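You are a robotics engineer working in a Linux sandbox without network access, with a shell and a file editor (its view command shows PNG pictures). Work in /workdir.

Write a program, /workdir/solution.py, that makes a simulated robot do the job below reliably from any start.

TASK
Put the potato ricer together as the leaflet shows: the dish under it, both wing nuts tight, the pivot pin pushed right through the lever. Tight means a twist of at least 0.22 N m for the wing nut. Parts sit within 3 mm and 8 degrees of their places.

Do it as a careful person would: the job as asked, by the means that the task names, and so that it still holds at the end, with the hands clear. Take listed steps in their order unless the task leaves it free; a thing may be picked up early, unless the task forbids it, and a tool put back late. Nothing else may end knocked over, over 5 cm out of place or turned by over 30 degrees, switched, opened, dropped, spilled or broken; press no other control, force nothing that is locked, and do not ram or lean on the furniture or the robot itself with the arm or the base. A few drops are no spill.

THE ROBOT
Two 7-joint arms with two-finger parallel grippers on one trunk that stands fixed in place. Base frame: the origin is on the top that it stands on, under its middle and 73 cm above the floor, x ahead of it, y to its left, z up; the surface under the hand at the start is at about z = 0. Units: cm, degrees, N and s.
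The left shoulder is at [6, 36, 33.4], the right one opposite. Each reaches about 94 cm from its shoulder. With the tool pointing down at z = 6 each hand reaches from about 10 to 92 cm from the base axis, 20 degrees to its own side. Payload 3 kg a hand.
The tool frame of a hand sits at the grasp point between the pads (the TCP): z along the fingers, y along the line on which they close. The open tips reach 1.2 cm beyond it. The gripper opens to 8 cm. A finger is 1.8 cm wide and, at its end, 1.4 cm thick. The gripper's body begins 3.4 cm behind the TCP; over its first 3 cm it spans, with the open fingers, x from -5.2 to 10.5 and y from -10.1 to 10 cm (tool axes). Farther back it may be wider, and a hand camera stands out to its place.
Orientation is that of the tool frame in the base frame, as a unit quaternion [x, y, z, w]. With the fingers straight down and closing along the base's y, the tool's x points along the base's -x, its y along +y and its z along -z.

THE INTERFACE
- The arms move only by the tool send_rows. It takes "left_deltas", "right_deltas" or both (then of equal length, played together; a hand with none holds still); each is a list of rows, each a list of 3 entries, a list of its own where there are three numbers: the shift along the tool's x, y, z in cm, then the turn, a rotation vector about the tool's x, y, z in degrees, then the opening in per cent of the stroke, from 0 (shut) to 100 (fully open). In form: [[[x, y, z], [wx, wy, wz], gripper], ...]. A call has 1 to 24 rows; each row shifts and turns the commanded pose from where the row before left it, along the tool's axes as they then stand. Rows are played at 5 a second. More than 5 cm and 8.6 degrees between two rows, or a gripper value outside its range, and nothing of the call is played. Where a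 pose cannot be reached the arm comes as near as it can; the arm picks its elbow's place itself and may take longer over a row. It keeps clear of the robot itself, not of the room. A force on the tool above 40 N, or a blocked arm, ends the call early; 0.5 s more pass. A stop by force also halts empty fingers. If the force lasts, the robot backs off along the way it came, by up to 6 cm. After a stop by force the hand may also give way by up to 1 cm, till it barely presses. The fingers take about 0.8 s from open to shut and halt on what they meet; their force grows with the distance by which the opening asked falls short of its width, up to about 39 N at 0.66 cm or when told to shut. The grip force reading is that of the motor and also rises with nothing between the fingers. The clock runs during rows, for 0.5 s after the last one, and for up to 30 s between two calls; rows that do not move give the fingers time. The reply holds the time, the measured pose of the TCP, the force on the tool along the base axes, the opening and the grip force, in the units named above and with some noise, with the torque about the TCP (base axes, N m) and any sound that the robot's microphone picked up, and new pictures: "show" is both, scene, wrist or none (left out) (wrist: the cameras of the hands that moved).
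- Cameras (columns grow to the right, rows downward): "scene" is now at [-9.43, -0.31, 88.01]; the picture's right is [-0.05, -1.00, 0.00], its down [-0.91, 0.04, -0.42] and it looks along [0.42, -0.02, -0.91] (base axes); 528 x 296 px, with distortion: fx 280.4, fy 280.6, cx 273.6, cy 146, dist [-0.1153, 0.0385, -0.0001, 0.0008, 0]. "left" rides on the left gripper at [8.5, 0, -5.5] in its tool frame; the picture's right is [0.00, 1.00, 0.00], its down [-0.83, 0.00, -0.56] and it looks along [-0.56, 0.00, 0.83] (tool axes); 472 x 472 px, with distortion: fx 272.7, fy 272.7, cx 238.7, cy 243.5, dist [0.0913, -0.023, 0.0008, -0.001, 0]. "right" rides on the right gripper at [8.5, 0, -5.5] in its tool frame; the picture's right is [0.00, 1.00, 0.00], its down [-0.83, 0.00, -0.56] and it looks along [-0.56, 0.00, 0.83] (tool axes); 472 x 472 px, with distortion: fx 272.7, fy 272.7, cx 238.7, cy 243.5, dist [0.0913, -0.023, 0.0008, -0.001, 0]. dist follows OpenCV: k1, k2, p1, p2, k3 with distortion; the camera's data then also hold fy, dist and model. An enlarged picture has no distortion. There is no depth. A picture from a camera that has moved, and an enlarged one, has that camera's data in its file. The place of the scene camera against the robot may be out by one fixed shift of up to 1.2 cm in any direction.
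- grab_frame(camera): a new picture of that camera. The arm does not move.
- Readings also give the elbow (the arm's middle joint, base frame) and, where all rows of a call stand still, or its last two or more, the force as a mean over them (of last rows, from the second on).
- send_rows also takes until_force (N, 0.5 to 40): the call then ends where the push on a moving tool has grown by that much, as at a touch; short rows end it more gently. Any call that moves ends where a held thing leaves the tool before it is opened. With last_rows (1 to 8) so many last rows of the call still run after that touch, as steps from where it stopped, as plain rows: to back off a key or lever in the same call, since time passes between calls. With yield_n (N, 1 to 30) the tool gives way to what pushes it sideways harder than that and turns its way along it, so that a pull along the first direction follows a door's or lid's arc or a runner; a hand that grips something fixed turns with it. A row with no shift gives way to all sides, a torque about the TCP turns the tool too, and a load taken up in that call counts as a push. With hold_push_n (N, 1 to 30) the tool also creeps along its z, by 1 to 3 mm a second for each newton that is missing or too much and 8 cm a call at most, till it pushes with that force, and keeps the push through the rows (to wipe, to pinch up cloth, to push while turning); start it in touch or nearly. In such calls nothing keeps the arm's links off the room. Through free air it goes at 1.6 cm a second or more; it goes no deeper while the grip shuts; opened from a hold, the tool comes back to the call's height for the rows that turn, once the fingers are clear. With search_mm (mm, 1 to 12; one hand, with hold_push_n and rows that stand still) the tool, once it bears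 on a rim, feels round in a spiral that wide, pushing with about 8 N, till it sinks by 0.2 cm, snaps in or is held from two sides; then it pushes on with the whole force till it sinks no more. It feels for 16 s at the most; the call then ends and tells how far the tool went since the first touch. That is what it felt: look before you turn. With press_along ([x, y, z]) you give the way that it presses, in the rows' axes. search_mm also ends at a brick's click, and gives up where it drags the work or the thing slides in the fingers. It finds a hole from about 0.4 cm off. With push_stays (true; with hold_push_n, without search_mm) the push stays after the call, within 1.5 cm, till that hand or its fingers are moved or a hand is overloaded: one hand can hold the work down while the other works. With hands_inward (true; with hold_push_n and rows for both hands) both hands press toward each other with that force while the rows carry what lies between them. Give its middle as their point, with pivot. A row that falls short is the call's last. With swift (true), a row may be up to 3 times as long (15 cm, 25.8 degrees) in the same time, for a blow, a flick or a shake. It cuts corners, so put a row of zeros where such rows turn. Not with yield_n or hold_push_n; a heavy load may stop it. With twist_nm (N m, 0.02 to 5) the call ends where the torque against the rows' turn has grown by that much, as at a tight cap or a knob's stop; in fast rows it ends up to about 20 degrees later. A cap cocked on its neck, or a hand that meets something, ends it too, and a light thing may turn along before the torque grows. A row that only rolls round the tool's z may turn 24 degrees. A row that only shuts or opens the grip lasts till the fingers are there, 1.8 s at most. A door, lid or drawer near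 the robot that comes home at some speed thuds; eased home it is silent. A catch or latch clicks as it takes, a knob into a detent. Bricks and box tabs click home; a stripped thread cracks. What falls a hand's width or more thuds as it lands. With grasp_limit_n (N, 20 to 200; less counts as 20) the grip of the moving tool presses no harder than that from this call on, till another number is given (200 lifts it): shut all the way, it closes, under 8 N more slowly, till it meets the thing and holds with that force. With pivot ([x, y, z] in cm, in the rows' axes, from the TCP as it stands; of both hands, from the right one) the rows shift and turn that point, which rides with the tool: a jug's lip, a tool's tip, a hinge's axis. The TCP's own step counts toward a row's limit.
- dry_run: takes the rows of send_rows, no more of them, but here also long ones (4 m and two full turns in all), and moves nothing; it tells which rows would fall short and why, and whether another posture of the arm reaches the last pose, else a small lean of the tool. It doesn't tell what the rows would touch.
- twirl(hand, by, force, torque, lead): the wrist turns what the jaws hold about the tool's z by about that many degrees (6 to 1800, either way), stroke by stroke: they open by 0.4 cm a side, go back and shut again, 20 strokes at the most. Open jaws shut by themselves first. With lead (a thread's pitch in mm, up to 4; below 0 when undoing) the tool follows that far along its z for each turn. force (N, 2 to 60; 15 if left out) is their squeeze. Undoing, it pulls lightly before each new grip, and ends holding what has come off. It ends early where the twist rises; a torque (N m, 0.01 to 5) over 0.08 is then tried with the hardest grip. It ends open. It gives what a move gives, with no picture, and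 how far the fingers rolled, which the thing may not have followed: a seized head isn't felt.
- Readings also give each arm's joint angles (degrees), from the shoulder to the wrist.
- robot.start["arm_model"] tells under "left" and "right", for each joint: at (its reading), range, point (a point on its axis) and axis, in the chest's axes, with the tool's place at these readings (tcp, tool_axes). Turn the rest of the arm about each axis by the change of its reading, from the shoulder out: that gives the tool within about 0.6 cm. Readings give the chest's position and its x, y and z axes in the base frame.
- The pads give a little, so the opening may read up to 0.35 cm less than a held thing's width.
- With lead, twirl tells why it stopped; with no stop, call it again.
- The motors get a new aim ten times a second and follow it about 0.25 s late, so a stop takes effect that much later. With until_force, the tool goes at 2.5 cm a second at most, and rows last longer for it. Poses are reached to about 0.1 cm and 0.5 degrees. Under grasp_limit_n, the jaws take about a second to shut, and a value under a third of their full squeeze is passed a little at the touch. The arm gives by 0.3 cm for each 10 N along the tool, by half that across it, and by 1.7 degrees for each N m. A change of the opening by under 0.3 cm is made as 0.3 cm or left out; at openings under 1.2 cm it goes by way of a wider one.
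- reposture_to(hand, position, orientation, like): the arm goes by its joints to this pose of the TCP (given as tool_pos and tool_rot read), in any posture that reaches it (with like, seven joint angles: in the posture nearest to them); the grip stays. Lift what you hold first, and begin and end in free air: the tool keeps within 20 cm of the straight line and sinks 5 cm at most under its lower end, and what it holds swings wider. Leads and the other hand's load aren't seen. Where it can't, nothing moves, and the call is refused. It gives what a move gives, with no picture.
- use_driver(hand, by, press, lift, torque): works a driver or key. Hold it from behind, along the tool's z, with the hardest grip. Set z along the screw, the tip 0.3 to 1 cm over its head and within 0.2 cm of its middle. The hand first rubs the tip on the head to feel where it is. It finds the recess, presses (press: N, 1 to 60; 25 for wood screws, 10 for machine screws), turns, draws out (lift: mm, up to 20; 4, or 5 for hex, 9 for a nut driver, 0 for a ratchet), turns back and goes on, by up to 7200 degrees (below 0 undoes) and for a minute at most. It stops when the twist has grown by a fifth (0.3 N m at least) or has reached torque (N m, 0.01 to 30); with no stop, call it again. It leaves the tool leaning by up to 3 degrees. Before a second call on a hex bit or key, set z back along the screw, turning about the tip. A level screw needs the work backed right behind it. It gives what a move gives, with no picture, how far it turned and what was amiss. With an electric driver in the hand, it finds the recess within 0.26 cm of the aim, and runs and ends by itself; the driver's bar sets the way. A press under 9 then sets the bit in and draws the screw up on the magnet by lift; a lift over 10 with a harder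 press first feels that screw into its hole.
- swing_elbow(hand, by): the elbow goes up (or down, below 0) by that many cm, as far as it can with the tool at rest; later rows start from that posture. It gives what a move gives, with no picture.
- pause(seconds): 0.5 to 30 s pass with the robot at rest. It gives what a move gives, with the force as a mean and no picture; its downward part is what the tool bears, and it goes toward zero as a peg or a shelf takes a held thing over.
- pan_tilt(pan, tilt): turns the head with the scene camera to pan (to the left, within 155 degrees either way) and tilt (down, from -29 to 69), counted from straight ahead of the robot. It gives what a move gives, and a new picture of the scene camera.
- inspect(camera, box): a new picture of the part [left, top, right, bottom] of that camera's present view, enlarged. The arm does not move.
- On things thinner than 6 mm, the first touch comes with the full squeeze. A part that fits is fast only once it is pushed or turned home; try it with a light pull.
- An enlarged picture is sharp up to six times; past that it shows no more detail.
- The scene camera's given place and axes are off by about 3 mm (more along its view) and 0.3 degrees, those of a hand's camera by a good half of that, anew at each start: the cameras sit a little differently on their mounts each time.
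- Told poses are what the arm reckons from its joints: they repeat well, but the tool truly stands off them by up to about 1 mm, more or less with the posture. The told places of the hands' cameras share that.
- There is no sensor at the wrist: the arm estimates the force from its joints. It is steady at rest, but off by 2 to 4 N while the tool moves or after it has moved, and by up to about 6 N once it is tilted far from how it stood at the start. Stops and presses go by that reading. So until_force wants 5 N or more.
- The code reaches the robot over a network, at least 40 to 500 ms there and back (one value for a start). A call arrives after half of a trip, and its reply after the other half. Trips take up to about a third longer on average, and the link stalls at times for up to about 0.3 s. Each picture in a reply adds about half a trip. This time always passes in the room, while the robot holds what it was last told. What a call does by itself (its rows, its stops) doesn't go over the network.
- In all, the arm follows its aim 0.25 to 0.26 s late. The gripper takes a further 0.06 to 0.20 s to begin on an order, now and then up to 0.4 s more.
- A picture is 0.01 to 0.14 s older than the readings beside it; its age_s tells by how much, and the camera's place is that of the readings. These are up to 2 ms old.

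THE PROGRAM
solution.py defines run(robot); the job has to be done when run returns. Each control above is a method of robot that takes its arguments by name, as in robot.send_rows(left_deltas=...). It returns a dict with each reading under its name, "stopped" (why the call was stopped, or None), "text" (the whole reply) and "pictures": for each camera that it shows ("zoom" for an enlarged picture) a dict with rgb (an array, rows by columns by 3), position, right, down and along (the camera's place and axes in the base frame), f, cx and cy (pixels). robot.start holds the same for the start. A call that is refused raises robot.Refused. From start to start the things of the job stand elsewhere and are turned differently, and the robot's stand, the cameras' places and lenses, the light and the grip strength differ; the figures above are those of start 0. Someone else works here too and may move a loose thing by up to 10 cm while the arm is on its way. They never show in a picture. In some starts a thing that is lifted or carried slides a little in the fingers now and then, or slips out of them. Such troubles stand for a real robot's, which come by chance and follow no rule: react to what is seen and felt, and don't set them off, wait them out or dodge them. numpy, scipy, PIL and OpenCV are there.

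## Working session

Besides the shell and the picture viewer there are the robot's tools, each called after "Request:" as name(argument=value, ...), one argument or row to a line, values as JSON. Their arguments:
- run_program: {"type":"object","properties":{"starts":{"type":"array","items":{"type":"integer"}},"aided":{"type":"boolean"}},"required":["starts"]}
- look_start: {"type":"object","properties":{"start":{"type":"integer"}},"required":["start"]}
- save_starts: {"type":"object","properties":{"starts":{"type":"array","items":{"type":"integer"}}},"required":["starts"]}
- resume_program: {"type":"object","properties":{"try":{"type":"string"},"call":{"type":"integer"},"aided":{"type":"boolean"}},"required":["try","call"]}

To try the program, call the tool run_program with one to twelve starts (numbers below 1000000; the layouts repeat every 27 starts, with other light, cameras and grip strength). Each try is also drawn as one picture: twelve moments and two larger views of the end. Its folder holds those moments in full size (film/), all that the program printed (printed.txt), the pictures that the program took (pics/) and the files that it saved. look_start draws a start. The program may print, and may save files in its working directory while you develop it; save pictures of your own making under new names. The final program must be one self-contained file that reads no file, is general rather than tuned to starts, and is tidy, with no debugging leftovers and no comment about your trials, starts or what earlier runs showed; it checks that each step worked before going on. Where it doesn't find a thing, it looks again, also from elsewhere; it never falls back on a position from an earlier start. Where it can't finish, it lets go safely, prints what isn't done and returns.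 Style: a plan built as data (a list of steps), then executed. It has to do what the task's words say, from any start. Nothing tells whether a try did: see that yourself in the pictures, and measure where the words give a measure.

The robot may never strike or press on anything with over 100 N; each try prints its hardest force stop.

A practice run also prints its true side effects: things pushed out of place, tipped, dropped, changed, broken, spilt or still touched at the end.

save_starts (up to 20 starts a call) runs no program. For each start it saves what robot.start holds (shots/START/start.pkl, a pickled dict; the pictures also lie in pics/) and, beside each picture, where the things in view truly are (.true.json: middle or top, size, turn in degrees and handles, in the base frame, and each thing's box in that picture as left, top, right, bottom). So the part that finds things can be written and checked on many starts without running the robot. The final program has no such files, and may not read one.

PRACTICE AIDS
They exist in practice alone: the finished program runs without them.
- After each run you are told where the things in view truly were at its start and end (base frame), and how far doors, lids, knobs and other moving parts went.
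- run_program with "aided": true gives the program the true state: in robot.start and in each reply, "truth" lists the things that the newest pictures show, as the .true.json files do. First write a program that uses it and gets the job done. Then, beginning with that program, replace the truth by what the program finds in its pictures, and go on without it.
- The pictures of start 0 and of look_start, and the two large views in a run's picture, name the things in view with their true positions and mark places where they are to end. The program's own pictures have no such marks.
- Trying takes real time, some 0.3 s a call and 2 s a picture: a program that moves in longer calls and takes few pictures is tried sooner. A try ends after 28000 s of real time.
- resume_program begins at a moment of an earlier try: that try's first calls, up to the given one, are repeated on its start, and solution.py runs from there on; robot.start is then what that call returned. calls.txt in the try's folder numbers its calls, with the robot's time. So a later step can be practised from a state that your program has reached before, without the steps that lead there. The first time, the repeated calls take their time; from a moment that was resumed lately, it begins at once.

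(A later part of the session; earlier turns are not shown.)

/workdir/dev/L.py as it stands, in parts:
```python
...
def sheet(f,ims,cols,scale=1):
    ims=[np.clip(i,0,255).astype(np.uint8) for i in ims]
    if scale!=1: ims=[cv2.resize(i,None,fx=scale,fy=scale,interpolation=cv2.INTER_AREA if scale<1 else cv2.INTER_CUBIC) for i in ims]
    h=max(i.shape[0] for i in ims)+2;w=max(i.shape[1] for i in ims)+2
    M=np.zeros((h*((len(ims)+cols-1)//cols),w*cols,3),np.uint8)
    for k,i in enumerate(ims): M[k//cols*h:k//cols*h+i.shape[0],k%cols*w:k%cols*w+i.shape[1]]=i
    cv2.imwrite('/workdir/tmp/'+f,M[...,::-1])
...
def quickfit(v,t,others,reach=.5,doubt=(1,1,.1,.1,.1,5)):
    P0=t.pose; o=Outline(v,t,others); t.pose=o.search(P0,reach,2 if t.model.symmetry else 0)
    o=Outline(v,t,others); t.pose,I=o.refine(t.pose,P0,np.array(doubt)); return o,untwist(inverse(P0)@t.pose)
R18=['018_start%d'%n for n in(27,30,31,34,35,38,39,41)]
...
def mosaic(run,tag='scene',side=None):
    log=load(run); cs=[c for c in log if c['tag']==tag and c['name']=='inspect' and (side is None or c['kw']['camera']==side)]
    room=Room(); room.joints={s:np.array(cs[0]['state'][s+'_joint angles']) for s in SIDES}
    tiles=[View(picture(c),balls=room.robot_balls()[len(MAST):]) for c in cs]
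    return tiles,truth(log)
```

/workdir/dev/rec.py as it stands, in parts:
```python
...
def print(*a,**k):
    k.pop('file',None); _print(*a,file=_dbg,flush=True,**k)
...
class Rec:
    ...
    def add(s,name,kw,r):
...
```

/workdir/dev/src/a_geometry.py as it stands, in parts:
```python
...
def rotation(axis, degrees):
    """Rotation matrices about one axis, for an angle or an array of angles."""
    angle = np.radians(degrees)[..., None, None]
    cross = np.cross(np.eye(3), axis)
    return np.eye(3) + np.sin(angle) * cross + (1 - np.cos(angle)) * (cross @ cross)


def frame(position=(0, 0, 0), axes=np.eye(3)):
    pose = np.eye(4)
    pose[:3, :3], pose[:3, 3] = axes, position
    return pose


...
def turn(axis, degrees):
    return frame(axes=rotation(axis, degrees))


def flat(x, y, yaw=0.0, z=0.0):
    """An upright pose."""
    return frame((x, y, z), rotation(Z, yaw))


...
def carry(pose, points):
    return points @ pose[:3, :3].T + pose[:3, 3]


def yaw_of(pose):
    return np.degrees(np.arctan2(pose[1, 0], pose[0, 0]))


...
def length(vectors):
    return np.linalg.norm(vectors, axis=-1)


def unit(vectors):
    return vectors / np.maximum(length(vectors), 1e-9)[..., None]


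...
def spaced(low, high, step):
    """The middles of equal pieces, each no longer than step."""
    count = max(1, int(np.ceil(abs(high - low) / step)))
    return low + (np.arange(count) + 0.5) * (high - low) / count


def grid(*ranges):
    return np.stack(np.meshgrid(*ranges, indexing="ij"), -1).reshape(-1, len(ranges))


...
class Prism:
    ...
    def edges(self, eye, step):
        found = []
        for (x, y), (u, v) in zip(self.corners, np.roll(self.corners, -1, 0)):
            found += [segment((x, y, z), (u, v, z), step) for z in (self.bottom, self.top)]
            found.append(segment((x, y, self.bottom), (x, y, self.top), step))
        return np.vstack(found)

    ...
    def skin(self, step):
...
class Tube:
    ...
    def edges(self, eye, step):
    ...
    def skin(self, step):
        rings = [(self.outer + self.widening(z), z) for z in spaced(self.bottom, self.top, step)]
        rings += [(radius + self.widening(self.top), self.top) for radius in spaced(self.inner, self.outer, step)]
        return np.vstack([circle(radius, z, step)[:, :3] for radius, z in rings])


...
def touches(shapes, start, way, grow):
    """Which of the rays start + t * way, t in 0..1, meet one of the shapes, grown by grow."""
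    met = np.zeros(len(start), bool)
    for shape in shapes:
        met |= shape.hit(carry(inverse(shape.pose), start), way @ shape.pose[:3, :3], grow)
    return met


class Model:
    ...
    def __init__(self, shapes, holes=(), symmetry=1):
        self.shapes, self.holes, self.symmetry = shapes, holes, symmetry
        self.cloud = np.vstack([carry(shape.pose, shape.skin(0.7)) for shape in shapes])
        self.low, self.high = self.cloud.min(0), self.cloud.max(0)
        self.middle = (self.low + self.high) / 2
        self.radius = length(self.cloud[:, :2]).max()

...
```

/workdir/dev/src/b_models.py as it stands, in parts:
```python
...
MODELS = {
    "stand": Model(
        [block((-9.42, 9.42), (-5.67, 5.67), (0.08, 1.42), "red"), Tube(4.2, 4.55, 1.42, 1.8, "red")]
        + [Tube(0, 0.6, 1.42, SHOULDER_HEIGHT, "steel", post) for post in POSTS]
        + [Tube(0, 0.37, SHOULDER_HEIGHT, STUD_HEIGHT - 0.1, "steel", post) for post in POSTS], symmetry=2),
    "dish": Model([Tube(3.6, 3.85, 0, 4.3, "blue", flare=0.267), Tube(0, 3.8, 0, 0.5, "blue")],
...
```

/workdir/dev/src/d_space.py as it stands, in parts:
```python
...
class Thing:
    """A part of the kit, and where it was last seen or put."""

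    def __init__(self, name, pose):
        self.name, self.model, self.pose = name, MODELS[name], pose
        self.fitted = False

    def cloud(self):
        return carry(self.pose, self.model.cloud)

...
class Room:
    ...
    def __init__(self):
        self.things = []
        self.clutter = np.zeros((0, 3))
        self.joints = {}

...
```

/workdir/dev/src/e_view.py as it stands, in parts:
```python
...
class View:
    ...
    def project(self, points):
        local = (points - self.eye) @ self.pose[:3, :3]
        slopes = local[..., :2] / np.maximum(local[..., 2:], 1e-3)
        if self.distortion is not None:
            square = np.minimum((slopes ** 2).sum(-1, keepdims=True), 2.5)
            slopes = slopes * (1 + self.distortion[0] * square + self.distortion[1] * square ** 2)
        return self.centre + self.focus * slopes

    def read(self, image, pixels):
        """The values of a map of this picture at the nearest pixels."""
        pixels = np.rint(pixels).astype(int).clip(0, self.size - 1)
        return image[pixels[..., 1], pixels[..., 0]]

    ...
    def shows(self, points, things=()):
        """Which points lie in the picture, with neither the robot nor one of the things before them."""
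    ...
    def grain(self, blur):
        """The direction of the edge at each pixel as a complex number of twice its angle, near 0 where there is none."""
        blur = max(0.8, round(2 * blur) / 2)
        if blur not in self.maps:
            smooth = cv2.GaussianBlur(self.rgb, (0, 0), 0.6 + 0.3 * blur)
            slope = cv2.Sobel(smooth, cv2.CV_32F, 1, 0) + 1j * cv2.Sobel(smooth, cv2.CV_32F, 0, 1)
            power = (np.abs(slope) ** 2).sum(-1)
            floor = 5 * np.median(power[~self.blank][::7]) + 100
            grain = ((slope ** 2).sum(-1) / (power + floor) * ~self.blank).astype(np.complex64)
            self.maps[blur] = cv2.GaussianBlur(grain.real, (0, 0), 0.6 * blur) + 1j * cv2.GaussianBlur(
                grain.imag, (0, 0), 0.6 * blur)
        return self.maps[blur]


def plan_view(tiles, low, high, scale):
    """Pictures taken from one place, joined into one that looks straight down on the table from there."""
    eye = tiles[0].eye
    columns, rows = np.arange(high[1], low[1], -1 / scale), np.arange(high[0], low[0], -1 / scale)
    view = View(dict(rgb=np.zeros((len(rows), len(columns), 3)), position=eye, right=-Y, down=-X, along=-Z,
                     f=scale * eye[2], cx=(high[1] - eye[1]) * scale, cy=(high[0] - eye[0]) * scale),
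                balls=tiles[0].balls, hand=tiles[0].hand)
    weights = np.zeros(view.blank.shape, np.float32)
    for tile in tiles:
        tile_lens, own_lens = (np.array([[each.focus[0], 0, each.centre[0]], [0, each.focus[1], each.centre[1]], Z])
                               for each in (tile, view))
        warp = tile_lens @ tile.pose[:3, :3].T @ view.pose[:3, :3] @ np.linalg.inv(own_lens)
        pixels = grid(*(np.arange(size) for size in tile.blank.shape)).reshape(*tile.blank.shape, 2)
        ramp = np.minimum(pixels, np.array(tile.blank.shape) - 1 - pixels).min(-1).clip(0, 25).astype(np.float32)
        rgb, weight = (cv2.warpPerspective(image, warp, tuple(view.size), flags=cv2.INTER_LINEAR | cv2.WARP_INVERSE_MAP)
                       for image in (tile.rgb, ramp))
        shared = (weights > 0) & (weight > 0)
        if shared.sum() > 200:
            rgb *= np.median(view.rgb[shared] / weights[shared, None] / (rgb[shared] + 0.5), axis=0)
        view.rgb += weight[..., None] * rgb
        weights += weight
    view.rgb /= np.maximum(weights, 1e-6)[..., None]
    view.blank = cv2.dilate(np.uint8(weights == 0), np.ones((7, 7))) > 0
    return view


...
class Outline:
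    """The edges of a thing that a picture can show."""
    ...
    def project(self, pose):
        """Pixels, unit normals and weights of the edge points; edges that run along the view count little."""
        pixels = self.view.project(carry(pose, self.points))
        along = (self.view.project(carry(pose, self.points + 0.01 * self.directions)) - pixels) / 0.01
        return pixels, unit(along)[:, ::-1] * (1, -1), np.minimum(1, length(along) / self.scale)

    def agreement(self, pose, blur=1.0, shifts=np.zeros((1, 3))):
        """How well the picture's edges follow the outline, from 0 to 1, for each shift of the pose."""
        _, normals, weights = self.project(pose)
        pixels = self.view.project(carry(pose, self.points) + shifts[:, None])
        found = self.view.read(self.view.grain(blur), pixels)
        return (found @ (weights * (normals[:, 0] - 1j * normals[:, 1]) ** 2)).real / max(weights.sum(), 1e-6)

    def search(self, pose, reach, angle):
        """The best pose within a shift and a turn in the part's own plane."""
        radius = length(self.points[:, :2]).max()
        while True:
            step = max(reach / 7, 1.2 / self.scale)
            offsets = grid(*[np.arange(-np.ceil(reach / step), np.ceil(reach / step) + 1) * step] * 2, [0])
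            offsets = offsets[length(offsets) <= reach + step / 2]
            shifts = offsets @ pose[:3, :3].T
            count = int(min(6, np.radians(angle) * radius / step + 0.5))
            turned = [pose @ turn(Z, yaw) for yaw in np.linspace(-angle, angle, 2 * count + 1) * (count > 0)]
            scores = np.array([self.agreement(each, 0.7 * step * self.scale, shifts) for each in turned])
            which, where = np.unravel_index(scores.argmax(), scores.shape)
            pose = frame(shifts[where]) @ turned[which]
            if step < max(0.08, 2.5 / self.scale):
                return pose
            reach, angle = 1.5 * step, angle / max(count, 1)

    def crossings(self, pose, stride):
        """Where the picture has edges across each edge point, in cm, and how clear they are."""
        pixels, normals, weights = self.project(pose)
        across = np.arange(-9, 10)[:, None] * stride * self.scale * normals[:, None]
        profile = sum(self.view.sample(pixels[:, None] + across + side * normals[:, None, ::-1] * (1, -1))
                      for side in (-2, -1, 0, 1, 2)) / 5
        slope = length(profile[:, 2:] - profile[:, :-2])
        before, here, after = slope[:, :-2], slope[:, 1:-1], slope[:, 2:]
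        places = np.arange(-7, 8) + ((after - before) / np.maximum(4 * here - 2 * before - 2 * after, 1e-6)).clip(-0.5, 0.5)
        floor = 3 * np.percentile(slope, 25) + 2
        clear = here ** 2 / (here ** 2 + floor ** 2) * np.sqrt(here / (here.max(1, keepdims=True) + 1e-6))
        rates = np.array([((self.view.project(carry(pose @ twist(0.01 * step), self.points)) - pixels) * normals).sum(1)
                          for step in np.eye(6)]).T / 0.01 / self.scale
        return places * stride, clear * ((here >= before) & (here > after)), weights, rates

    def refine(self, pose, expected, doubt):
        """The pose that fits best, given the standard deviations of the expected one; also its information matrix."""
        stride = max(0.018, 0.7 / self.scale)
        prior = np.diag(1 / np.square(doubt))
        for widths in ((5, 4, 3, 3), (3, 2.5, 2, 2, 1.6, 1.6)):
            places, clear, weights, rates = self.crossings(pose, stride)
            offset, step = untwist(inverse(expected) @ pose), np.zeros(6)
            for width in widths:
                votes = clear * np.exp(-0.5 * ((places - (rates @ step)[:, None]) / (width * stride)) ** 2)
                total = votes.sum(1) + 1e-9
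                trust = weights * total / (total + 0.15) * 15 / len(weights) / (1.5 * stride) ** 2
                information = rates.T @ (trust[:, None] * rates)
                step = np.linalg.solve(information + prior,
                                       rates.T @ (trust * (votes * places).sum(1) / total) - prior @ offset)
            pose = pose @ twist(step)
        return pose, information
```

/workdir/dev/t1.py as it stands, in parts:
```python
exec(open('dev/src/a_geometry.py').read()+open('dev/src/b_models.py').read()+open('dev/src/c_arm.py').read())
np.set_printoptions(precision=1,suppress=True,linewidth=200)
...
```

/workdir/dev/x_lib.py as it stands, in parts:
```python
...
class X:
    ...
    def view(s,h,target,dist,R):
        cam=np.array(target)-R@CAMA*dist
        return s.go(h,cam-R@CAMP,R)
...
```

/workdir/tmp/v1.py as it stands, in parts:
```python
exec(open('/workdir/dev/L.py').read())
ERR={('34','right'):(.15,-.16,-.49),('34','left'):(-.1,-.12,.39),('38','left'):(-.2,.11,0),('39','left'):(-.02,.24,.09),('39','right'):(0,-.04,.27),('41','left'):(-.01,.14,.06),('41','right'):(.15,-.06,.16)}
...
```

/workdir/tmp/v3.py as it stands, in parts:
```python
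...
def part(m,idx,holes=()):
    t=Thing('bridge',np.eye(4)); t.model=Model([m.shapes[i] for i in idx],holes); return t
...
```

View /workdir/tmp/a.png

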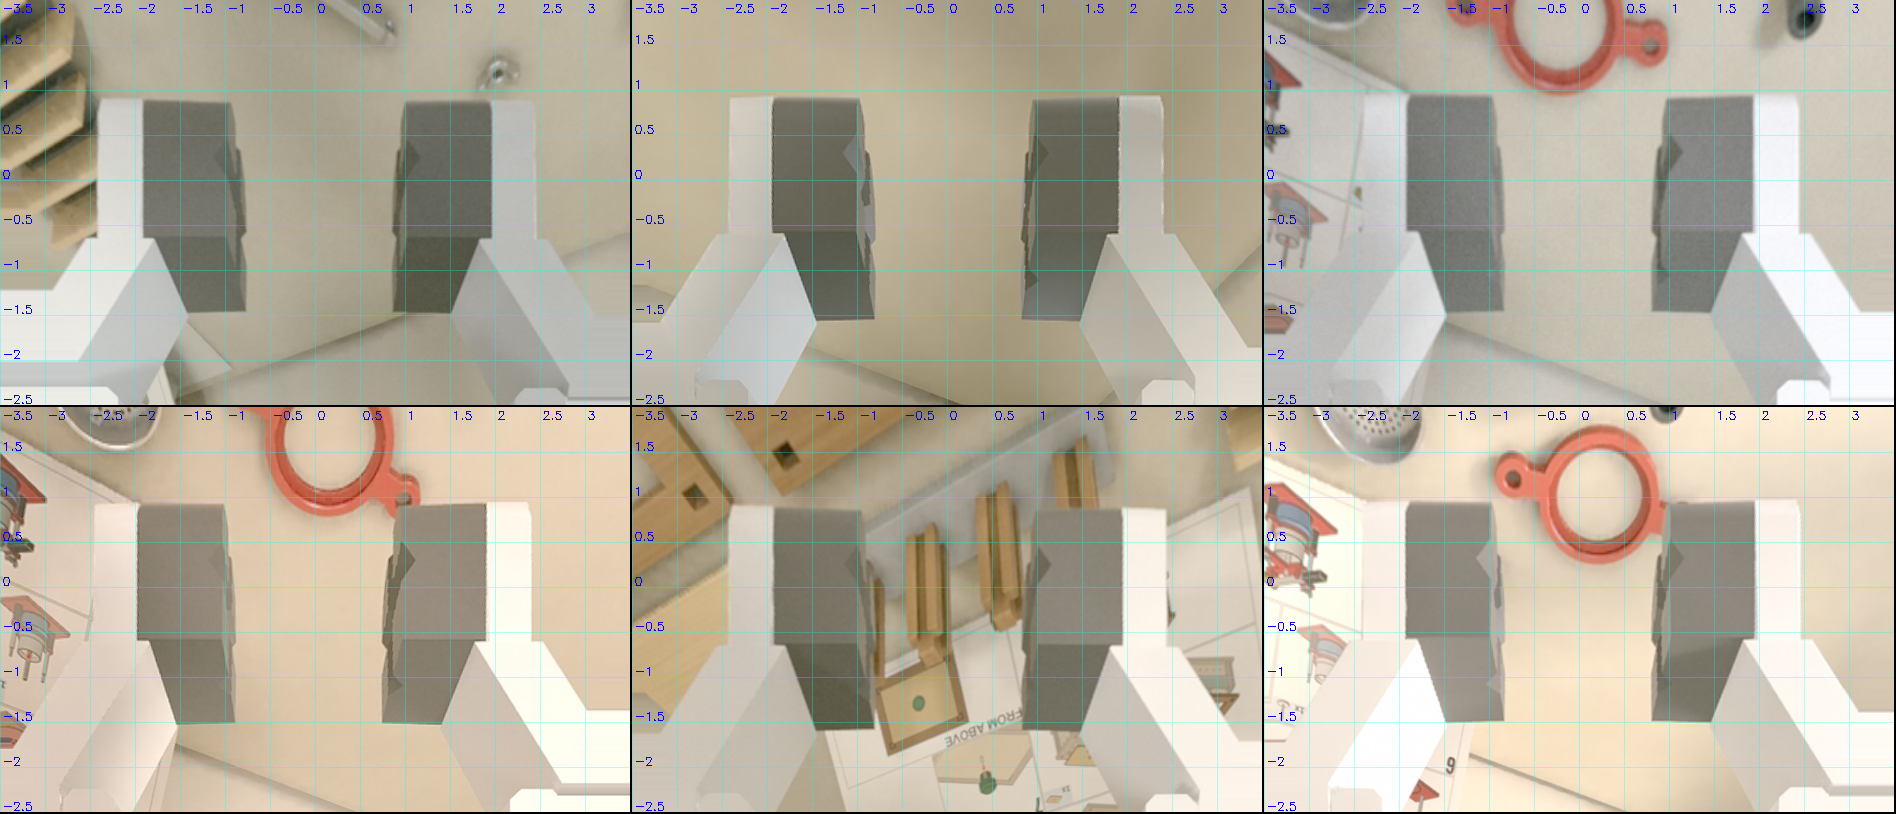

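```bash
cd /workdir; python3 - <<'E'
p='dev/src/e_view.py'; s=open(p).read()
a=s.index('    def search(self'); b=s.index('    def crossings')
s=s[:a]+'''    def search(self, pose, reach):
        """The best pose within a reach along the part's x, y and z and in degrees about its z."""
        arc = np.radians(length(self.points[:, :2]).max())
        reach = np.multiply(reach, (1, 1, 1, arc))
        while True:
            step = max(reach.max() / 7, 1.2 / self.scale)
            *offsets, arcs = [step * np.arange(-count, count + 1) for count in np.round(reach / step)]
            shifts = grid(*offsets) @ pose[:3, :3].T
            turned = [pose @ turn(Z, yaw) for yaw in arcs / arc]
            scores = np.array([self.agreement(each, 0.7 * step * self.scale, shifts) for each in turned])
            which, where = np.unravel_index(scores.argmax(), scores.shape)
            pose = frame(shifts[where]) @ turned[which]
            if step < max(0.08, 2.5 / self.scale):
                return pose
            reach = np.minimum(reach, 1.5 * step)

'''+s[b:]
s=s.replace('''            smooth = cv2.GaussianBlur(self.rgb, (0, 0), 0.6 + 0.3 * blur)
''','''            smooth = cv2.GaussianBlur(self.rgb, (0, 0), min(2.0, 0.6 + 0.3 * blur))
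''')
s=s.replace('''

def plan_view(''','''
    def paint(self, name):
        """Which pixels could be of this colour."""
        if name not in self.maps:
            red, green, blue = np.moveaxis(np.log(cv2.GaussianBlur(self.rgb, (0, 0), 1) + 10), -1, 0)
            bright = np.maximum(red, blue) - np.median(np.maximum(red, blue)[~self.blank][::7])
            grey = (np.abs(red - green - 0.05) < 0.25) & (np.abs(blue - green + 0.2) < 0.28)
            self.maps.update(red=red - green > 0.5, blue=blue - red > 0.05, black=grey & (bright < -0.4),
                             brass=(blue - green < -0.65) & (red - green < 0.5), steel=grey, white=grey & (bright > -0.1))
        return self.maps[name]

    def covered(self, things, grow):
        """The pixels taken up by things, and those within grow cm of them."""
        mask = np.zeros(self.blank.shape, np.uint8)
        for thing in things:
            width = 1 + int(2 * grow * self.scale(thing.pose[:3, 3]))
            for shape in thing.model.shapes:
                pixels = self.project(carry(thing.pose @ shape.pose, shape.edges(1e3 * Z, 0.7)[:, :3]))
                hull = cv2.convexHull(pixels.clip(-5e3, 5e3).round().astype(np.int32))
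                cv2.fillConvexPoly(mask, hull, 1)
                cv2.polylines(mask, [hull], True, 1, width)
        return mask > 0


def plan_view(''')
open(p,'w').write(s)
p='dev/src/a_geometry.py'; s=open(p).read()
s=s.replace('''        self.cloud = np.vstack([carry(shape.pose, shape.skin(0.7)) for shape in shapes])
''','''        skins = [carry(shape.pose, shape.skin(0.7)) for shape in shapes]
        self.cloud = np.vstack(skins)
        self.paints = np.repeat([shape.paint for shape in shapes], [len(skin) for skin in skins])
''')
open(p,'w').write(s)
p='dev/L.py'; s=open(p).read()
s=s.replace("o.search(P0,reach,2 if t.model.symmetry else 0)","o.search(P0,(reach,reach,0,2 if t.model.symmetry else 0))")
open(p,'w').write(s)
E
cat > dev/src/f_find.py <<'E'


# ---------------------------------------------------------------- finding parts

ON_TABLE = np.array([1, 1, 0.15, 0.3, 0.3, 6])


def fit(view, thing, others, reach, doubt):
    """The thing's pose in a picture, and how well the picture bears it out, from 0 to 1."""
    trial = Thing(thing.name, thing.pose, thing.model)
    outline = Outline(view, trial, others)
    if len(outline.points) < 8:
        return thing.pose, 0.0
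    trial.pose = outline.search(thing.pose, reach)
    outline = Outline(view, trial, others)
    if len(outline.points) < 8:
        return thing.pose, 0.0
    pose, _ = outline.refine(trial.pose, thing.pose, np.array(doubt))
    points = carry(pose, thing.model.cloud)
    seen = view.shows(points, [*others, Thing(thing.name, pose, thing.model)])
    matches = [view.read(view.paint(paint), view.project(points[seen & (thing.model.paints == paint)]))
               for paint in set(thing.model.paints)]
    colour = np.concatenate(matches).sum() / max(1, seen.sum())
    return pose, outline.agreement(pose, 1.5)[0] * min(1, 0.2 + 1.5 * colour) * min(1, 0.4 + outline.share)


def scan(view, name, low, high, known, count):
    """The poses on the table, within a rectangle, where the picture looks most like the top of the part."""
    model = MODELS[name]
    scale = view.scale(np.r_[np.add(low, high) / 2, 0])
    step = max(model.radius / 14, 2 / scale)
    points, directions = model.edges(1e3 * Z, 2.5 * step)
    top = ~touches(model.shapes, points + 0.1 * Z, 0 * points + 99 * Z, 0.02) & (np.abs(directions[:, 2]) < 0.9)
    points, directions = points[top], directions[top]
    painted = cv2.dilate(np.uint8(view.paint(model.shapes[0].paint)), np.ones((1 + 2 * int(1.5 * step * scale),) * 2))
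    grain = view.grain(0.7 * step * scale) * painted * ~view.covered(known, 0.2)
    size = int(2 * model.radius * scale)
    busy = cv2.boxFilter(np.abs(grain), -1, (size, size), normalize=False) / scale
    spots = grid(np.arange(low[0], high[0], step), np.arange(low[1], high[1], step), [0])
    spots = spots[view.read(busy, view.project(spots + model.middle[2] * Z)) > len(points) * step]
    spots = spots[view.shows(spots + model.middle[2] * Z)]
    sweep = 360 / model.symmetry if model.symmetry else 1
    yaws = spaced(0, sweep, np.degrees(1.7 * step / model.radius))
    scores = np.zeros((len(spots), len(yaws)))
    for index, yaw in enumerate(yaws if len(spots) else ()):
        edge, ahead = (each @ rotation(Z, yaw).T for each in (points, points + 0.01 * directions))
        along = unit(view.project(ahead + spots.mean(0)) - view.project(edge + spots.mean(0)))
        found = view.read(grain, view.project(edge + spots[:, None]))
        scores[:, index] = (found @ (along[:, 1] + 1j * along[:, 0]) ** 2).real
    poses = []
    while len(poses) < count and scores.size and scores.max() > 0:
        where, which = np.unravel_index(scores.argmax(), scores.shape)
        poses.append(flat(*spots[where, :2], yaws[which]))
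        turned = np.abs((yaws - yaws[which] + sweep / 2) % sweep - sweep / 2)
        scores[np.ix_(length(spots - spots[where]) < model.radius / 2, turned < 60)] = 0
    return poses, step


def find(view, name, low, high, known, count=4):
    """Where a part may lie within a rectangle, apart from the known things: (score, pose), the best first."""
    poses, step = scan(view, name, low, high, known, count)
    reach = (1.5 * step, 1.5 * step, 0, np.degrees(2 * step / MODELS[name].radius) * bool(MODELS[name].symmetry))
    found = [fit(view, Thing(name, pose), known, reach, ON_TABLE)[::-1] for pose in poses]
    return sorted(found, key=lambda each: -each[0])
E
python3 - <<'E'
p='/workdir/dev/src/d_space.py'; s=open(p).read()
s=s.replace('''    def __init__(self, name, pose):
        self.name, self.model, self.pose = name, MODELS[name], pose
''','''    def __init__(self, name, pose, model=None):
        self.name, self.model, self.pose = name, model or MODELS[name], pose
''')
open(p,'w').write(s)
E
cat > tmp/v4.py <<'E'
exec(open('/workdir/dev/L.py').read())
ORDER='leaflet stand dish bridge cradle lever pin barrel sieve plunger spacer nut'.split()
for run in R18[:int(sys.argv[1])]:
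    tiles,T=mosaic(run); v=plan_view(tiles,(-6,-85),(90,85),9); known=[]; print(run)
    for n in ORDER:
        t0=time.time(); F=find(v,n,(-3,-80),(62,80),known,6 if n in('nut','spacer') else 4)
        tr=[t for t in T if t.name==n]
        def err(P):
            t=min(tr,key=lambda t:length(t.pose[:2,3]-P[:2,3])); sy=t.model.symmetry; e=length(t.pose[:2,3]-P[:2,3]); y=abs((yaw_of(P)-yaw_of(t.pose)+180/sy)%(360/sy)-180/sy) if sy else 0
            return '%.2f*(%.1f,%.0f)'%(0,e,y) if e<2 and y<25 else None
        print('  ',n.ljust(8),'%.1fs'%(time.time()-t0),' '.join('%.2f%s'%(s,(err(P) or '    [%.0f,%.0f]'%tuple(P[:2,3]))[4:]) for s,P in F))
        known+=[Thing(n,P) for s,P in F if err(P)][:len(tr)]
E
python3 tmp/v4.py 3
```

```text
018_start27
   leaflet  1.7s 0.89*(1.0,0) 0.32[59,12] 0.27[25,-13] 0.22[63,-49]
   stand    1.3s 0.72*(0.8,0) 0.30[24,15] 0.23[24,15] 0.18[22,-13]
   dish     0.2s 0.82*(0.9,0) 0.42[14,-1] 0.42[15,-0] 0.30*(1.5,0)
   bridge   2.3s 0.70*(0.8,0) 0.55[42,-31] 0.10[28,10] 0.06[18,19]
   cradle   1.3s 0.88*(0.9,1) 0.52[24,15] 0.07[23,23] 0.07[15,12]
   lever    1.7s 0.39[49,33] 0.37[39,43] 0.37[36,46] 0.34[32,51]
   pin      0.2s 0.49*(0.9,3) 0.37[53,-25] 0.18[51,-25] 0.16[53,-24]
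   barrel   1.8s 0.75*(0.9,0) 0.56[32,1] 0.42[51,-15] 0.32[41,-4]
   sieve    1.1s 0.74*(0.9,0) 0.51[33,1] 0.48[54,-15] 0.30[55,-40]
   plunger  1.5s 0.61*(0.8,0) 0.18[56,-41] 0.14[3,-24] 0.03[3,25]
   spacer   0.2s 0.88*(0.8,0) 0.88*(0.8,0) 0.73*(0.8,0) 0.73*(0.8,0) 0.15[4,14] 0.14[11,10]
   nut      3.7s 0.35*(0.8,2) 0.34[-1,-3] 0.27[4,9] 0.24[-2,4] 0.22[3,8] 0.09[0,28]
018_start30
   leaflet  1.6s 0.89*(1.0,0) 0.54[43,-18] 0.41[30,1] 0.25[61,-70]
   stand    0.9s 0.71*(0.9,0) 0.28[33,-12] 0.27[21,-33] 0.25[33,-12]
   dish     0.3s 0.86*(0.8,0) 0.56*(1.4,0) 0.45*(1.0,0) 0.35[20,-17]
   bridge   1.5s 0.12[33,-18] 0.10[38,-10] 0.07[37,-10] 0.05[33,-4]
   cradle   0.9s 0.87*(0.8,0) 0.51[33,-12] 0.07[26,-5] 0.07[26,-17]
   lever    1.7s 0.37[34,71] 0.34[55,73] 0.31[34,73] 0.29[49,72]
   pin      0.2s 0.52*(1.0,1) 0.45[36,-61] 0.17[35,-59] 0.15[34,-61]
   barrel   1.7s 0.81*(0.9,0) 0.57[34,-26] 0.45[34,-46] 0.33[33,-35]
   sieve    1.2s 0.79*(0.8,0) 0.53[36,-48] 0.50*(1.4,0) 0.39[28,-22]
   plunger  1.0s 0.68*(1.1,0) 0.15[3,-25] 0.12[3,24] 0.10[16,77]
   spacer   0.3s 0.88*(0.7,0) 0.76*(0.8,0) 0.76*(0.8,0) 0.75*(0.8,0) 0.16*(1.6,0) 0.13[38,-59]
   nut      3.7s 0.31[-1,2] 0.31[-3,2] 0.30[16,9] 0.26[-1,-4] 0.23[2,3] 0.23[2,3]
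018_start31
   leaflet  1.8s 0.85*(1.3,0) 0.63[61,37] 0.27[47,34] 0.19[27,-43]
   stand    1.2s 0.70*(1.3,1) 0.28[40,55] 0.28[27,34] 0.18[41,57]
   dish     0.3s 0.69*(1.5,0) 0.37[24,53] 0.13[28,58] 0.08*(1.7,0)
   bridge   1.9s 0.73*(1.1,1) 0.67[19,13] 0.29[19,13] 0.29[19,13]
   cradle   1.0s 0.84*(1.4,1) 0.51[41,57] 0.09[48,62] 0.07[35,63]
   lever    2.2s 0.57[23,-32] 0.55[27,-31] 0.51[28,-32] 0.33[-4,29]
   pin      1.8s 0.57*(1.0,0) 0.35[30,12] 0.25[48,-50] 0.01[48,-53]
   barrel   1.9s 0.75*(1.3,0) 0.48[39,39] 0.47[36,14] 0.29[39,27]
   sieve    1.1s 0.74*(1.3,0) 0.53[38,14] 0.47*(1.4,0) 0.41[56,-47]
   plunger  1.4s 0.65*(1.2,0) 0.20[61,-62] 0.15[32,12] 0.14[58,-48]
   spacer   0.5s 0.89*(1.6,0) 0.21[55,-47] 0.16[25,65] 0.14[30,-1] 0.11[52,-42] 0.09[53,-64]
   nut      6.5s 0.38*(1.1,1) 0.25[32,70] 0.24[33,-23] 0.23*(0.7,21) 0.22[8,-3] 0.20[33,-0]
```

```bash
cd /workdir; cat > dev/src/f_find.py <<'E'


# ---------------------------------------------------------------- finding parts

ON_TABLE = np.array([1, 1, 0.15, 0.3, 0.3, 6])


def fit(view, thing, others, reach, doubt):
    """The thing's pose in a picture, and how well the picture bears it out, from 0 to 1."""
    model, trial = thing.model, Thing(thing.name, thing.pose, thing.model)
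    for settle in (lambda: outline.search(trial.pose, reach), lambda: outline.refine(trial.pose, thing.pose, doubt)):
        outline = Outline(view, trial, [each for each in others if each is not thing])
        if len(outline.points) < 8:
            return thing.pose, 0.0
        trial.pose = settle()
    points = trial.cloud()
    seen = view.shows(points, [each for each in others if each is not thing] + [trial])
    colours = [view.read(view.paint(paint), view.project(points[seen & (model.paints == paint)]))
               for paint in set(model.paints) - {"steel"} or {"steel"}]
    colour = min([each.mean() for each in colours if len(each)], default=0.5)
    return trial.pose, outline.agreement(trial.pose)[0] * min(1, 0.2 + 1.5 * colour) * min(1, 0.4 + outline.share)


def scan(view, name, low, high, known, count):
    """The poses on the table, within a rectangle, where the picture looks most like the top of the part."""
    model = MODELS[name]
    scale = view.scale(np.r_[np.add(low, high) / 2, 0])
    step = max(model.radius / 14, 2 / scale)
    points, directions = model.edges(1e3 * Z, 2.5 * step)
    top = ~touches(model.shapes, points + 0.1 * Z, 0 * points + 99 * Z, 0.02) & (np.abs(directions[:, 2]) < 0.9)
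    points, directions = points[top], directions[top]
    patch = model.cloud[model.paints == model.paints[0]]
    patch = patch[::1 + len(patch) // 16]
    bare = ~view.covered(known, 0.2)
    grain, painted = view.grain(0.7 * step * scale) * bare, view.paint(model.paints[0]) & bare
    spots = grid(np.arange(low[0], high[0], step), np.arange(low[1], high[1], step), [0])
    pixels, size = view.project(spots + model.middle[2] * Z), (int(2 * model.radius * scale),) * 2
    busy, coloured = (view.read(cv2.boxFilter(np.float32(each), -1, size, normalize=False), pixels) / scale
                      for each in (np.abs(grain), painted))
    spots = spots[(busy > len(points) * step) & (coloured > model.radius * scale / 2)]
    spots = spots[view.shows(spots + model.middle[2] * Z)]
    sweep = 360 / model.symmetry if model.symmetry else 1
    yaws = spaced(0, sweep, np.degrees(1.7 * step / model.radius))
    scores = np.zeros((len(spots), len(yaws)))
    for index, yaw in enumerate(yaws):
        edge, ahead, inside = (each @ rotation(Z, yaw).T for each in (points, points + 0.01 * directions, patch))
        colour = view.read(painted, view.project(inside + spots[:, None])).mean(1)
        likely = spots[colour > 0.25]
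        if len(likely):
            along = unit(view.project(ahead + likely.mean(0)) - view.project(edge + likely.mean(0)))
            found = view.read(grain, view.project(edge + likely[:, None]))
            scores[colour > 0.25, index] = (found @ (along[:, 1] + 1j * along[:, 0]) ** 2).real
    poses = []
    while len(poses) < count and scores.size and scores.max() > 0:
        where, which = np.unravel_index(scores.argmax(), scores.shape)
        poses.append(flat(*spots[where, :2], yaws[which]))
        turned = np.abs((yaws - yaws[which] + sweep / 2) % sweep - sweep / 2)
        scores[np.ix_(length(spots - spots[where]) < model.radius, (turned < 60) | (model.symmetry != 1))] = 0
    return poses, step


def isolation(view, thing, known):
    """How bare the table is round a thing, from 0 to 1."""
    band = view.covered([thing], 1.5) & ~view.covered([thing, *known], 0.6)
    return 1 - np.abs(view.grain(1)[band]).sum() / (1 + band.sum())


def find(view, name, low, high, known, count=4):
    """Where a part may lie within a rectangle, apart from the known things: (score, pose), the best first."""
    poses, step = scan(view, name, low, high, known, count)
    reach = (1.5 * step, 1.5 * step, 0, np.degrees(2 * step / MODELS[name].radius) * bool(MODELS[name].symmetry))
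    found = [fit(view, Thing(name, pose), known, reach, ON_TABLE) for pose in poses]
    return sorted(((score * isolation(view, Thing(name, pose), known) ** 2, pose) for pose, score in found),
                  key=lambda each: -each[0])
E
sed -i 's/        return pose, information$/        return pose/; s/, given the standard deviations of the expected one; also its information matrix/, given the standard deviations of the expected one/' dev/src/e_view.py
sed -i 's/t.pose,I=o.refine/t.pose=o.refine/; s/balls=room.robot_balls()\[len(MAST):\]/balls=room.robot_balls()[np.r_[0:14,len(MAST):len(MAST)+2*len(BALL_RADII)]]/' dev/L.py
python3 tmp/v4.py 8 | cut -c1-110
```

```text
018_start27
   leaflet  1.9s 0.50*(1.0,0) 0.15[21,12] 0.12[59,12] 0.10[63,-49]
   stand    1.0s 0.21*(0.8,0) 0.10[24,15] 0.04[16,-2] 0.04[37,-27]
   dish     0.2s 0.30*(0.9,0) 0.02[25,-2] 0.01[23,5]
   bridge   0.8s 0.28*(0.8,0) 0.22[42,-31] 0.11[42,-31] 0.11[42,-31]
   cradle   0.4s 0.27*(0.9,1) 0.04[22,23] 0.04[33,16] 0.02[26,6]
   lever    1.0s 0.24[49,33] 0.20[36,46] 0.18[31,51] 0.15[41,41]
   pin      0.2s 0.19*(0.9,3) 0.16[53,-25] 0.08[51,-25] 0.08[53,-25]
   barrel   1.9s 0.36*(0.9,0) 0.28[51,-15] 0.19[32,1] 0.14[41,-4]
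   sieve    1.2s 0.32[54,-15] 0.21*(0.9,0) 0.20[55,-40] 0.18[53,-22]
   plunger  1.6s 0.28*(0.8,0) 0.10[3,8] 0.08[3,13] 0.02[3,25]
   spacer   0.3s 0.38*(0.8,0) 0.30*(0.8,0) 0.07[4,14] 0.07[51,-40] 0.05[11,10] 0.04[5,14]
   nut      4.9s 0.14*(0.8,22) 0.14[53,-41] 0.06[-3,-29] 0.04[3,28] 0.03[-2,28] 0.02[0,28]
018_start30
   leaflet  1.7s 0.49*(1.0,0) 0.23[43,-18] 0.21[30,13] 0.09[62,-69]
   stand    0.9s 0.21*(0.9,0) 0.06[32,-12] 0.03[21,-17] 0.02[33,-28]
   dish     0.3s 0.15*(0.8,0) 0.02[15,-15] 0.01[28,-19] 0.01[27,64]
   bridge   0.6s 0.04[38,-11] 0.03[37,-10] 0.03[33,-4] 0.01[33,-18]
   cradle   0.4s 0.17*(0.8,0) 0.03[25,-7] 0.02[39,-18] 0.02[27,-51]
   lever    0.9s 0.21[55,73] 0.20[34,71] 0.20[24,62] 0.18[48,73]
   pin      0.2s 0.12*(1.0,1) 0.09[36,-61] 0.06[37,-60] 0.04[35,-61]
   barrel   1.9s 0.30*(0.9,0) 0.18[34,-26] 0.14[34,-46] 0.09[33,-35]
   sieve    1.1s 0.21[36,-48] 0.19*(0.8,0) 0.07[28,-22] 0.07[38,-19]
   plunger  1.5s 0.27*(1.1,0) 0.07[2,-8] 0.05[16,77] 0.03[28,-21]
   spacer   0.2s 0.30*(0.7,0) 0.22*(0.8,0) 0.13[21,-5] 0.07[5,-8] 0.06*(1.6,0) 0.05[15,8]
   nut      4.7s 0.09[-1,-4] 0.08[16,9] 0.05[-3,29] 0.02[26,-71] 0.01[31,-71] -0.01[27,-71]
018_start31
   leaflet  1.6s 0.56*(1.3,0) 0.10[47,34] 0.09[26,-47] 0.09[34,-23]
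   stand    1.0s 0.23*(1.3,1) 0.08[28,48] 0.08[39,55] 0.03[25,19]
   dish     0.3s 0.37*(1.5,0) 0.05[28,58] 0.01[33,61] 0.01[36,54]
   bridge   0.8s 0.30*(1.1,1) 0.27[19,13] 0.11[19,13] 0.11[19,13]
   cradle   0.4s 0.26*(1.4,1) 0.02[48,62] 0.02[46,48] 0.01[37,65]
   lever    1.6s 0.19[17,-4] 0.13[23,-31] 0.07[24,-32] 0.07[-3,29]
   pin      0.8s 0.20*(1.0,1) 0.12[30,12] 0.05[50,-51] 0.04[51,-66]
   barrel   2.1s 0.30*(1.3,0) 0.30[36,14] 0.18[39,39] 0.16[39,27]
   sieve    1.5s 0.36[38,14] 0.25*(1.3,0) 0.19[56,-47] 0.11[56,-67]
   plunger  1.5s 0.30*(1.2,0) 0.11[61,-62] 0.07[32,12] 0.03[55,-45]
   spacer   0.5s 0.36*(1.6,0) 0.08[30,-1] 0.06[31,-43] 0.05[30,-69] 0.05[52,-42] 0.04[55,-47]
   nut      7.3s 0.14*(1.1,20) 0.10[24,-15] 0.08*(0.7,21) 0.06[33,-23] 0.05[-3,-28] 0.04[16,-3]
018_start34
   leaflet  1.7s 0.50*(1.2,0) 0.15[17,-4] 0.09[-3,-73] 0.06[27,-73]
   stand    1.0s 0.18*(1.0,0) 0.08[40,5] 0.03[18,-30] 0.01[26,-42]
   dish     0.3s 0.15*(1.0,0) 0.07[14,1] 0.02[24,7] -0.00[27,3]
   bridge   0.7s 0.16*(0.9,0) 0.13[25,-37] 0.07[25,-37] 0.02[45,6]
   cradle   0.4s 0.25*(1.2,0) 0.03[43,15] 0.02[32,11] 0.01[48,2]
   lever    1.0s 0.13*(1.0,0) 0.04[-2,26] 0.03[26,-80] 0.03[24,-77]
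   pin      0.2s 0.14[38,-46] 0.09*(0.9,4) 0.06[36,-45] 0.04*(1.8,17)
   barrel   2.0s 0.19[39,-31] 0.19[36,-9] 0.16*(0.9,0) 0.15[37,-22]
   sieve    1.3s 0.24[41,-33] 0.20*(0.9,0) 0.16[32,11] 0.11[19,-30]
   plunger  1.4s 0.33*(0.9,0) 0.11[20,9] 0.05[36,-30] 0.03[28,-67]
   spacer   0.3s 0.28*(1.1,0) 0.28*(1.1,0) 0.19[32,13] 0.17[24,10] 0.05[20,9] 0.03[28,12]
   nut      6.1s 0.19*(1.3,3) 0.04[-0,26] 0.04[-2,28] 0.04[2,26] 0.03[4,25] 0.02[-3,-30]
018_start35
   leaflet  1.7s 0.18[24,-50] 0.17[47,31] 0.14[29,-5] 0.14[46,-1]
   stand    1.1s 0.29*(0.3,0) 0.08[36,56] 0.03[25,18] 0.03[32,45]
   dish     0.2s 
   bridge   0.9s 0.34*(0.3,0) 0.31[18,10] 0.16[18,10] 0.15[18,10]
   cradle   0.6s 0.31*(0.2,1) 0.03[36,69] 0.02[43,51] 0.02[52,35]
   lever    1.5s 0.31*(0.3,0) 0.11[23,-33] 0.09[36,-36] 0.08[26,-32]
   pin      1.5s 0.25*(0.3,2) 0.20[48,10] 0.05[47,-53] 0.02[48,-67]
   barrel   2.4s 0.30[35,17] 0.29[38,39] 0.29*(0.2,0) 0.16[37,26]
   sieve    1.6s 0.35*(0.2,0) 0.35[38,17] 0.19[56,-48] 0.06[56,-68]
   plunger  1.9s 0.36*(0.3,0) 0.12[60,-63] 0.10[62,45] 0.07[28,62]
   spacer   0.4s 0.09[55,-45] 0.05[52,-43] 0.05[50,42] 0.05[29,-70] 0.04[55,-48] 0.02[56,-47]
   nut      7.8s 0.21*(0.3,21) 0.18*(0.2,3) 0.07[58,56] 0.07[61,27] 0.05[49,27] 0.02[55,27]
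018_start38
   leaflet  1.6s 0.45*(0.6,0) 0.13[46,23] 0.13[24,-49] 0.05[30,-21]
   stand    0.9s 0.24*(1.0,0) 0.07[37,52] 0.04[42,37] 0.04[27,45]
   dish     0.2s 
   bridge   0.7s 0.30*(0.9,0) 0.27[14,14] 0.15[14,14] 0.14[14,14]
   cradle   0.4s 0.37*(1.2,0) 0.03[34,64] 0.03[47,49] 0.02[43,61]
   lever    1.5s 0.35[60,8] 0.13[32,-34] 0.11[35,22] 0.10[27,-32]
   pin      0.5s 0.23*(0.8,1) 0.20[30,13] 0.04[49,-53] 0.03[47,-59]
   barrel   2.1s 0.33*(1.0,0) 0.26[37,12] 0.24[40,35] 0.15[53,-46]
   sieve    1.4s 0.37*(1.1,0) 0.33[39,13] 0.16[56,-48] 0.10[56,-69]
   plunger  1.5s 0.30*(0.9,0) 0.11[25,63] 0.11[60,-64] 0.02[57,-50]
   spacer   0.5s 0.48*(1.3,0) 0.04[51,-43] 0.03[56,-47] 0.03[44,3] 0.03[29,-71] 0.03[22,-24]
   nut      7.3s 0.11[47,3] 0.10[42,-61] 0.06[45,-38] 0.05[51,-77] 0.04[27,-24] 0.03[52,-72]
018_start39
   leaflet  1.5s 0.12[50,-31] 0.08[25,-6] 0.06[37,-49] 0.06[23,-71]
   stand    0.8s 0.31*(0.6,0) 0.09[36,56] 0.05[19,17] 0.01[44,28]
   dish     0.2s 
   bridge   0.8s 0.31*(0.4,0) 0.29[17,12] 0.14[17,12] 0.13[17,12]
   cradle   0.5s 0.35*(0.7,1) 0.04[44,61] 0.03[52,25] 0.01[43,50]
   lever    1.4s 0.18[57,10] 0.08[23,-32] 0.06[46,-65] 0.04[27,-33]
   pin      1.9s 0.13[44,13] 0.11*(1.1,1) 0.08[49,-58] 0.05[51,-75]
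   barrel   2.4s 0.33[38,39] 0.30*(0.5,0) 0.29[33,14] 0.15[53,-46]
   sieve    1.7s 0.37*(0.6,0) 0.33[35,14] 0.15[57,-48] 0.07[57,-68]
   plunger  2.1s 0.32*(0.3,0) 0.08[61,37] 0.06[51,49] 0.01[58,-49]
   spacer   0.4s 0.34*(0.8,0) 0.15[61,51] 0.10[60,34] 0.07[50,35] 0.03[56,-48] 0.02[30,-70]
   nut      8.5s 0.08[45,5] 0.08[49,19] 0.07[46,-38] 0.07[60,19] 0.03[-3,29] 0.02[55,19]
018_start41
   leaflet  1.6s 0.19[48,17] 0.18[62,12] 0.15[33,66] 0.04[36,-19]
   stand    1.0s 0.29*(0.7,0) 0.10[41,57] 0.08[30,46] 0.04[41,38]
   dish     0.2s 
   bridge   0.8s 0.33*(0.7,0) 0.31[16,11] 0.15[16,10] 0.14[16,10]
   cradle   0.4s 0.32*(0.7,0) 0.04[55,25] 0.03[44,66] 0.03[33,57]
   lever    1.5s 0.23*(0.8,0) 0.23[62,13] 0.23[33,-7] 0.14[28,-34]
   pin      0.6s 0.15[47,10] 0.07[50,-73] 0.06[47,-52] 0.03[52,-68]
   barrel   2.3s 0.35*(0.8,0) 0.26[29,12] 0.22[40,38] 0.17[54,-47]
   sieve    1.7s 0.34*(0.7,0) 0.33[31,12] 0.20[57,-49] 0.11[57,-69]
   plunger  1.5s 0.26*(0.7,0) 0.07[47,44] 0.06[53,25] 0.05[56,14]
   spacer   0.5s 0.42*(0.7,0) 0.10[23,-18] 0.06[30,-71] 0.05[53,-66] 0.05[56,-49] 0.04[5,26]
   nut      8.2s 0.13*(0.7,1) 0.09[60,49] 0.06[53,20] 0.05[53,40] 0.05[52,12] 0.04[53,34]
```

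```bash
cd /workdir; cat > tmp/v1.py <<'E'
exec(open('/workdir/dev/L.py').read())
ims=[]
for run in ('018_start34','018_start41'):
    tiles,T=mosaic(run); v=plan_view(tiles,(8,-62 if '34' in run else -20),(55,30 if '34' in run else 72),9)
    ims.append(v.rgb); ims.append(np.dstack([255*np.abs(v.grain(1))]*3))
    sm=cv2.GaussianBlur(v.rgb,(0,0),.9)-cv2.GaussianBlur(v.rgb,(0,0),3.5); sl=cv2.Sobel(sm,cv2.CV_32F,1,0)+1j*cv2.Sobel(sm,cv2.CV_32F,0,1); pw=(np.abs(sl)**2).sum(-1); print(np.median(pw))
    ims.append(np.dstack([255*pw/(pw+5*np.median(pw)+600)]*3))
sheet('a.png',[ims[i] for i in (0,3,1,4,2,5)],2,1.1)
E
python3 tmp/v1.py
```

```text
22.801365
108.410225
```

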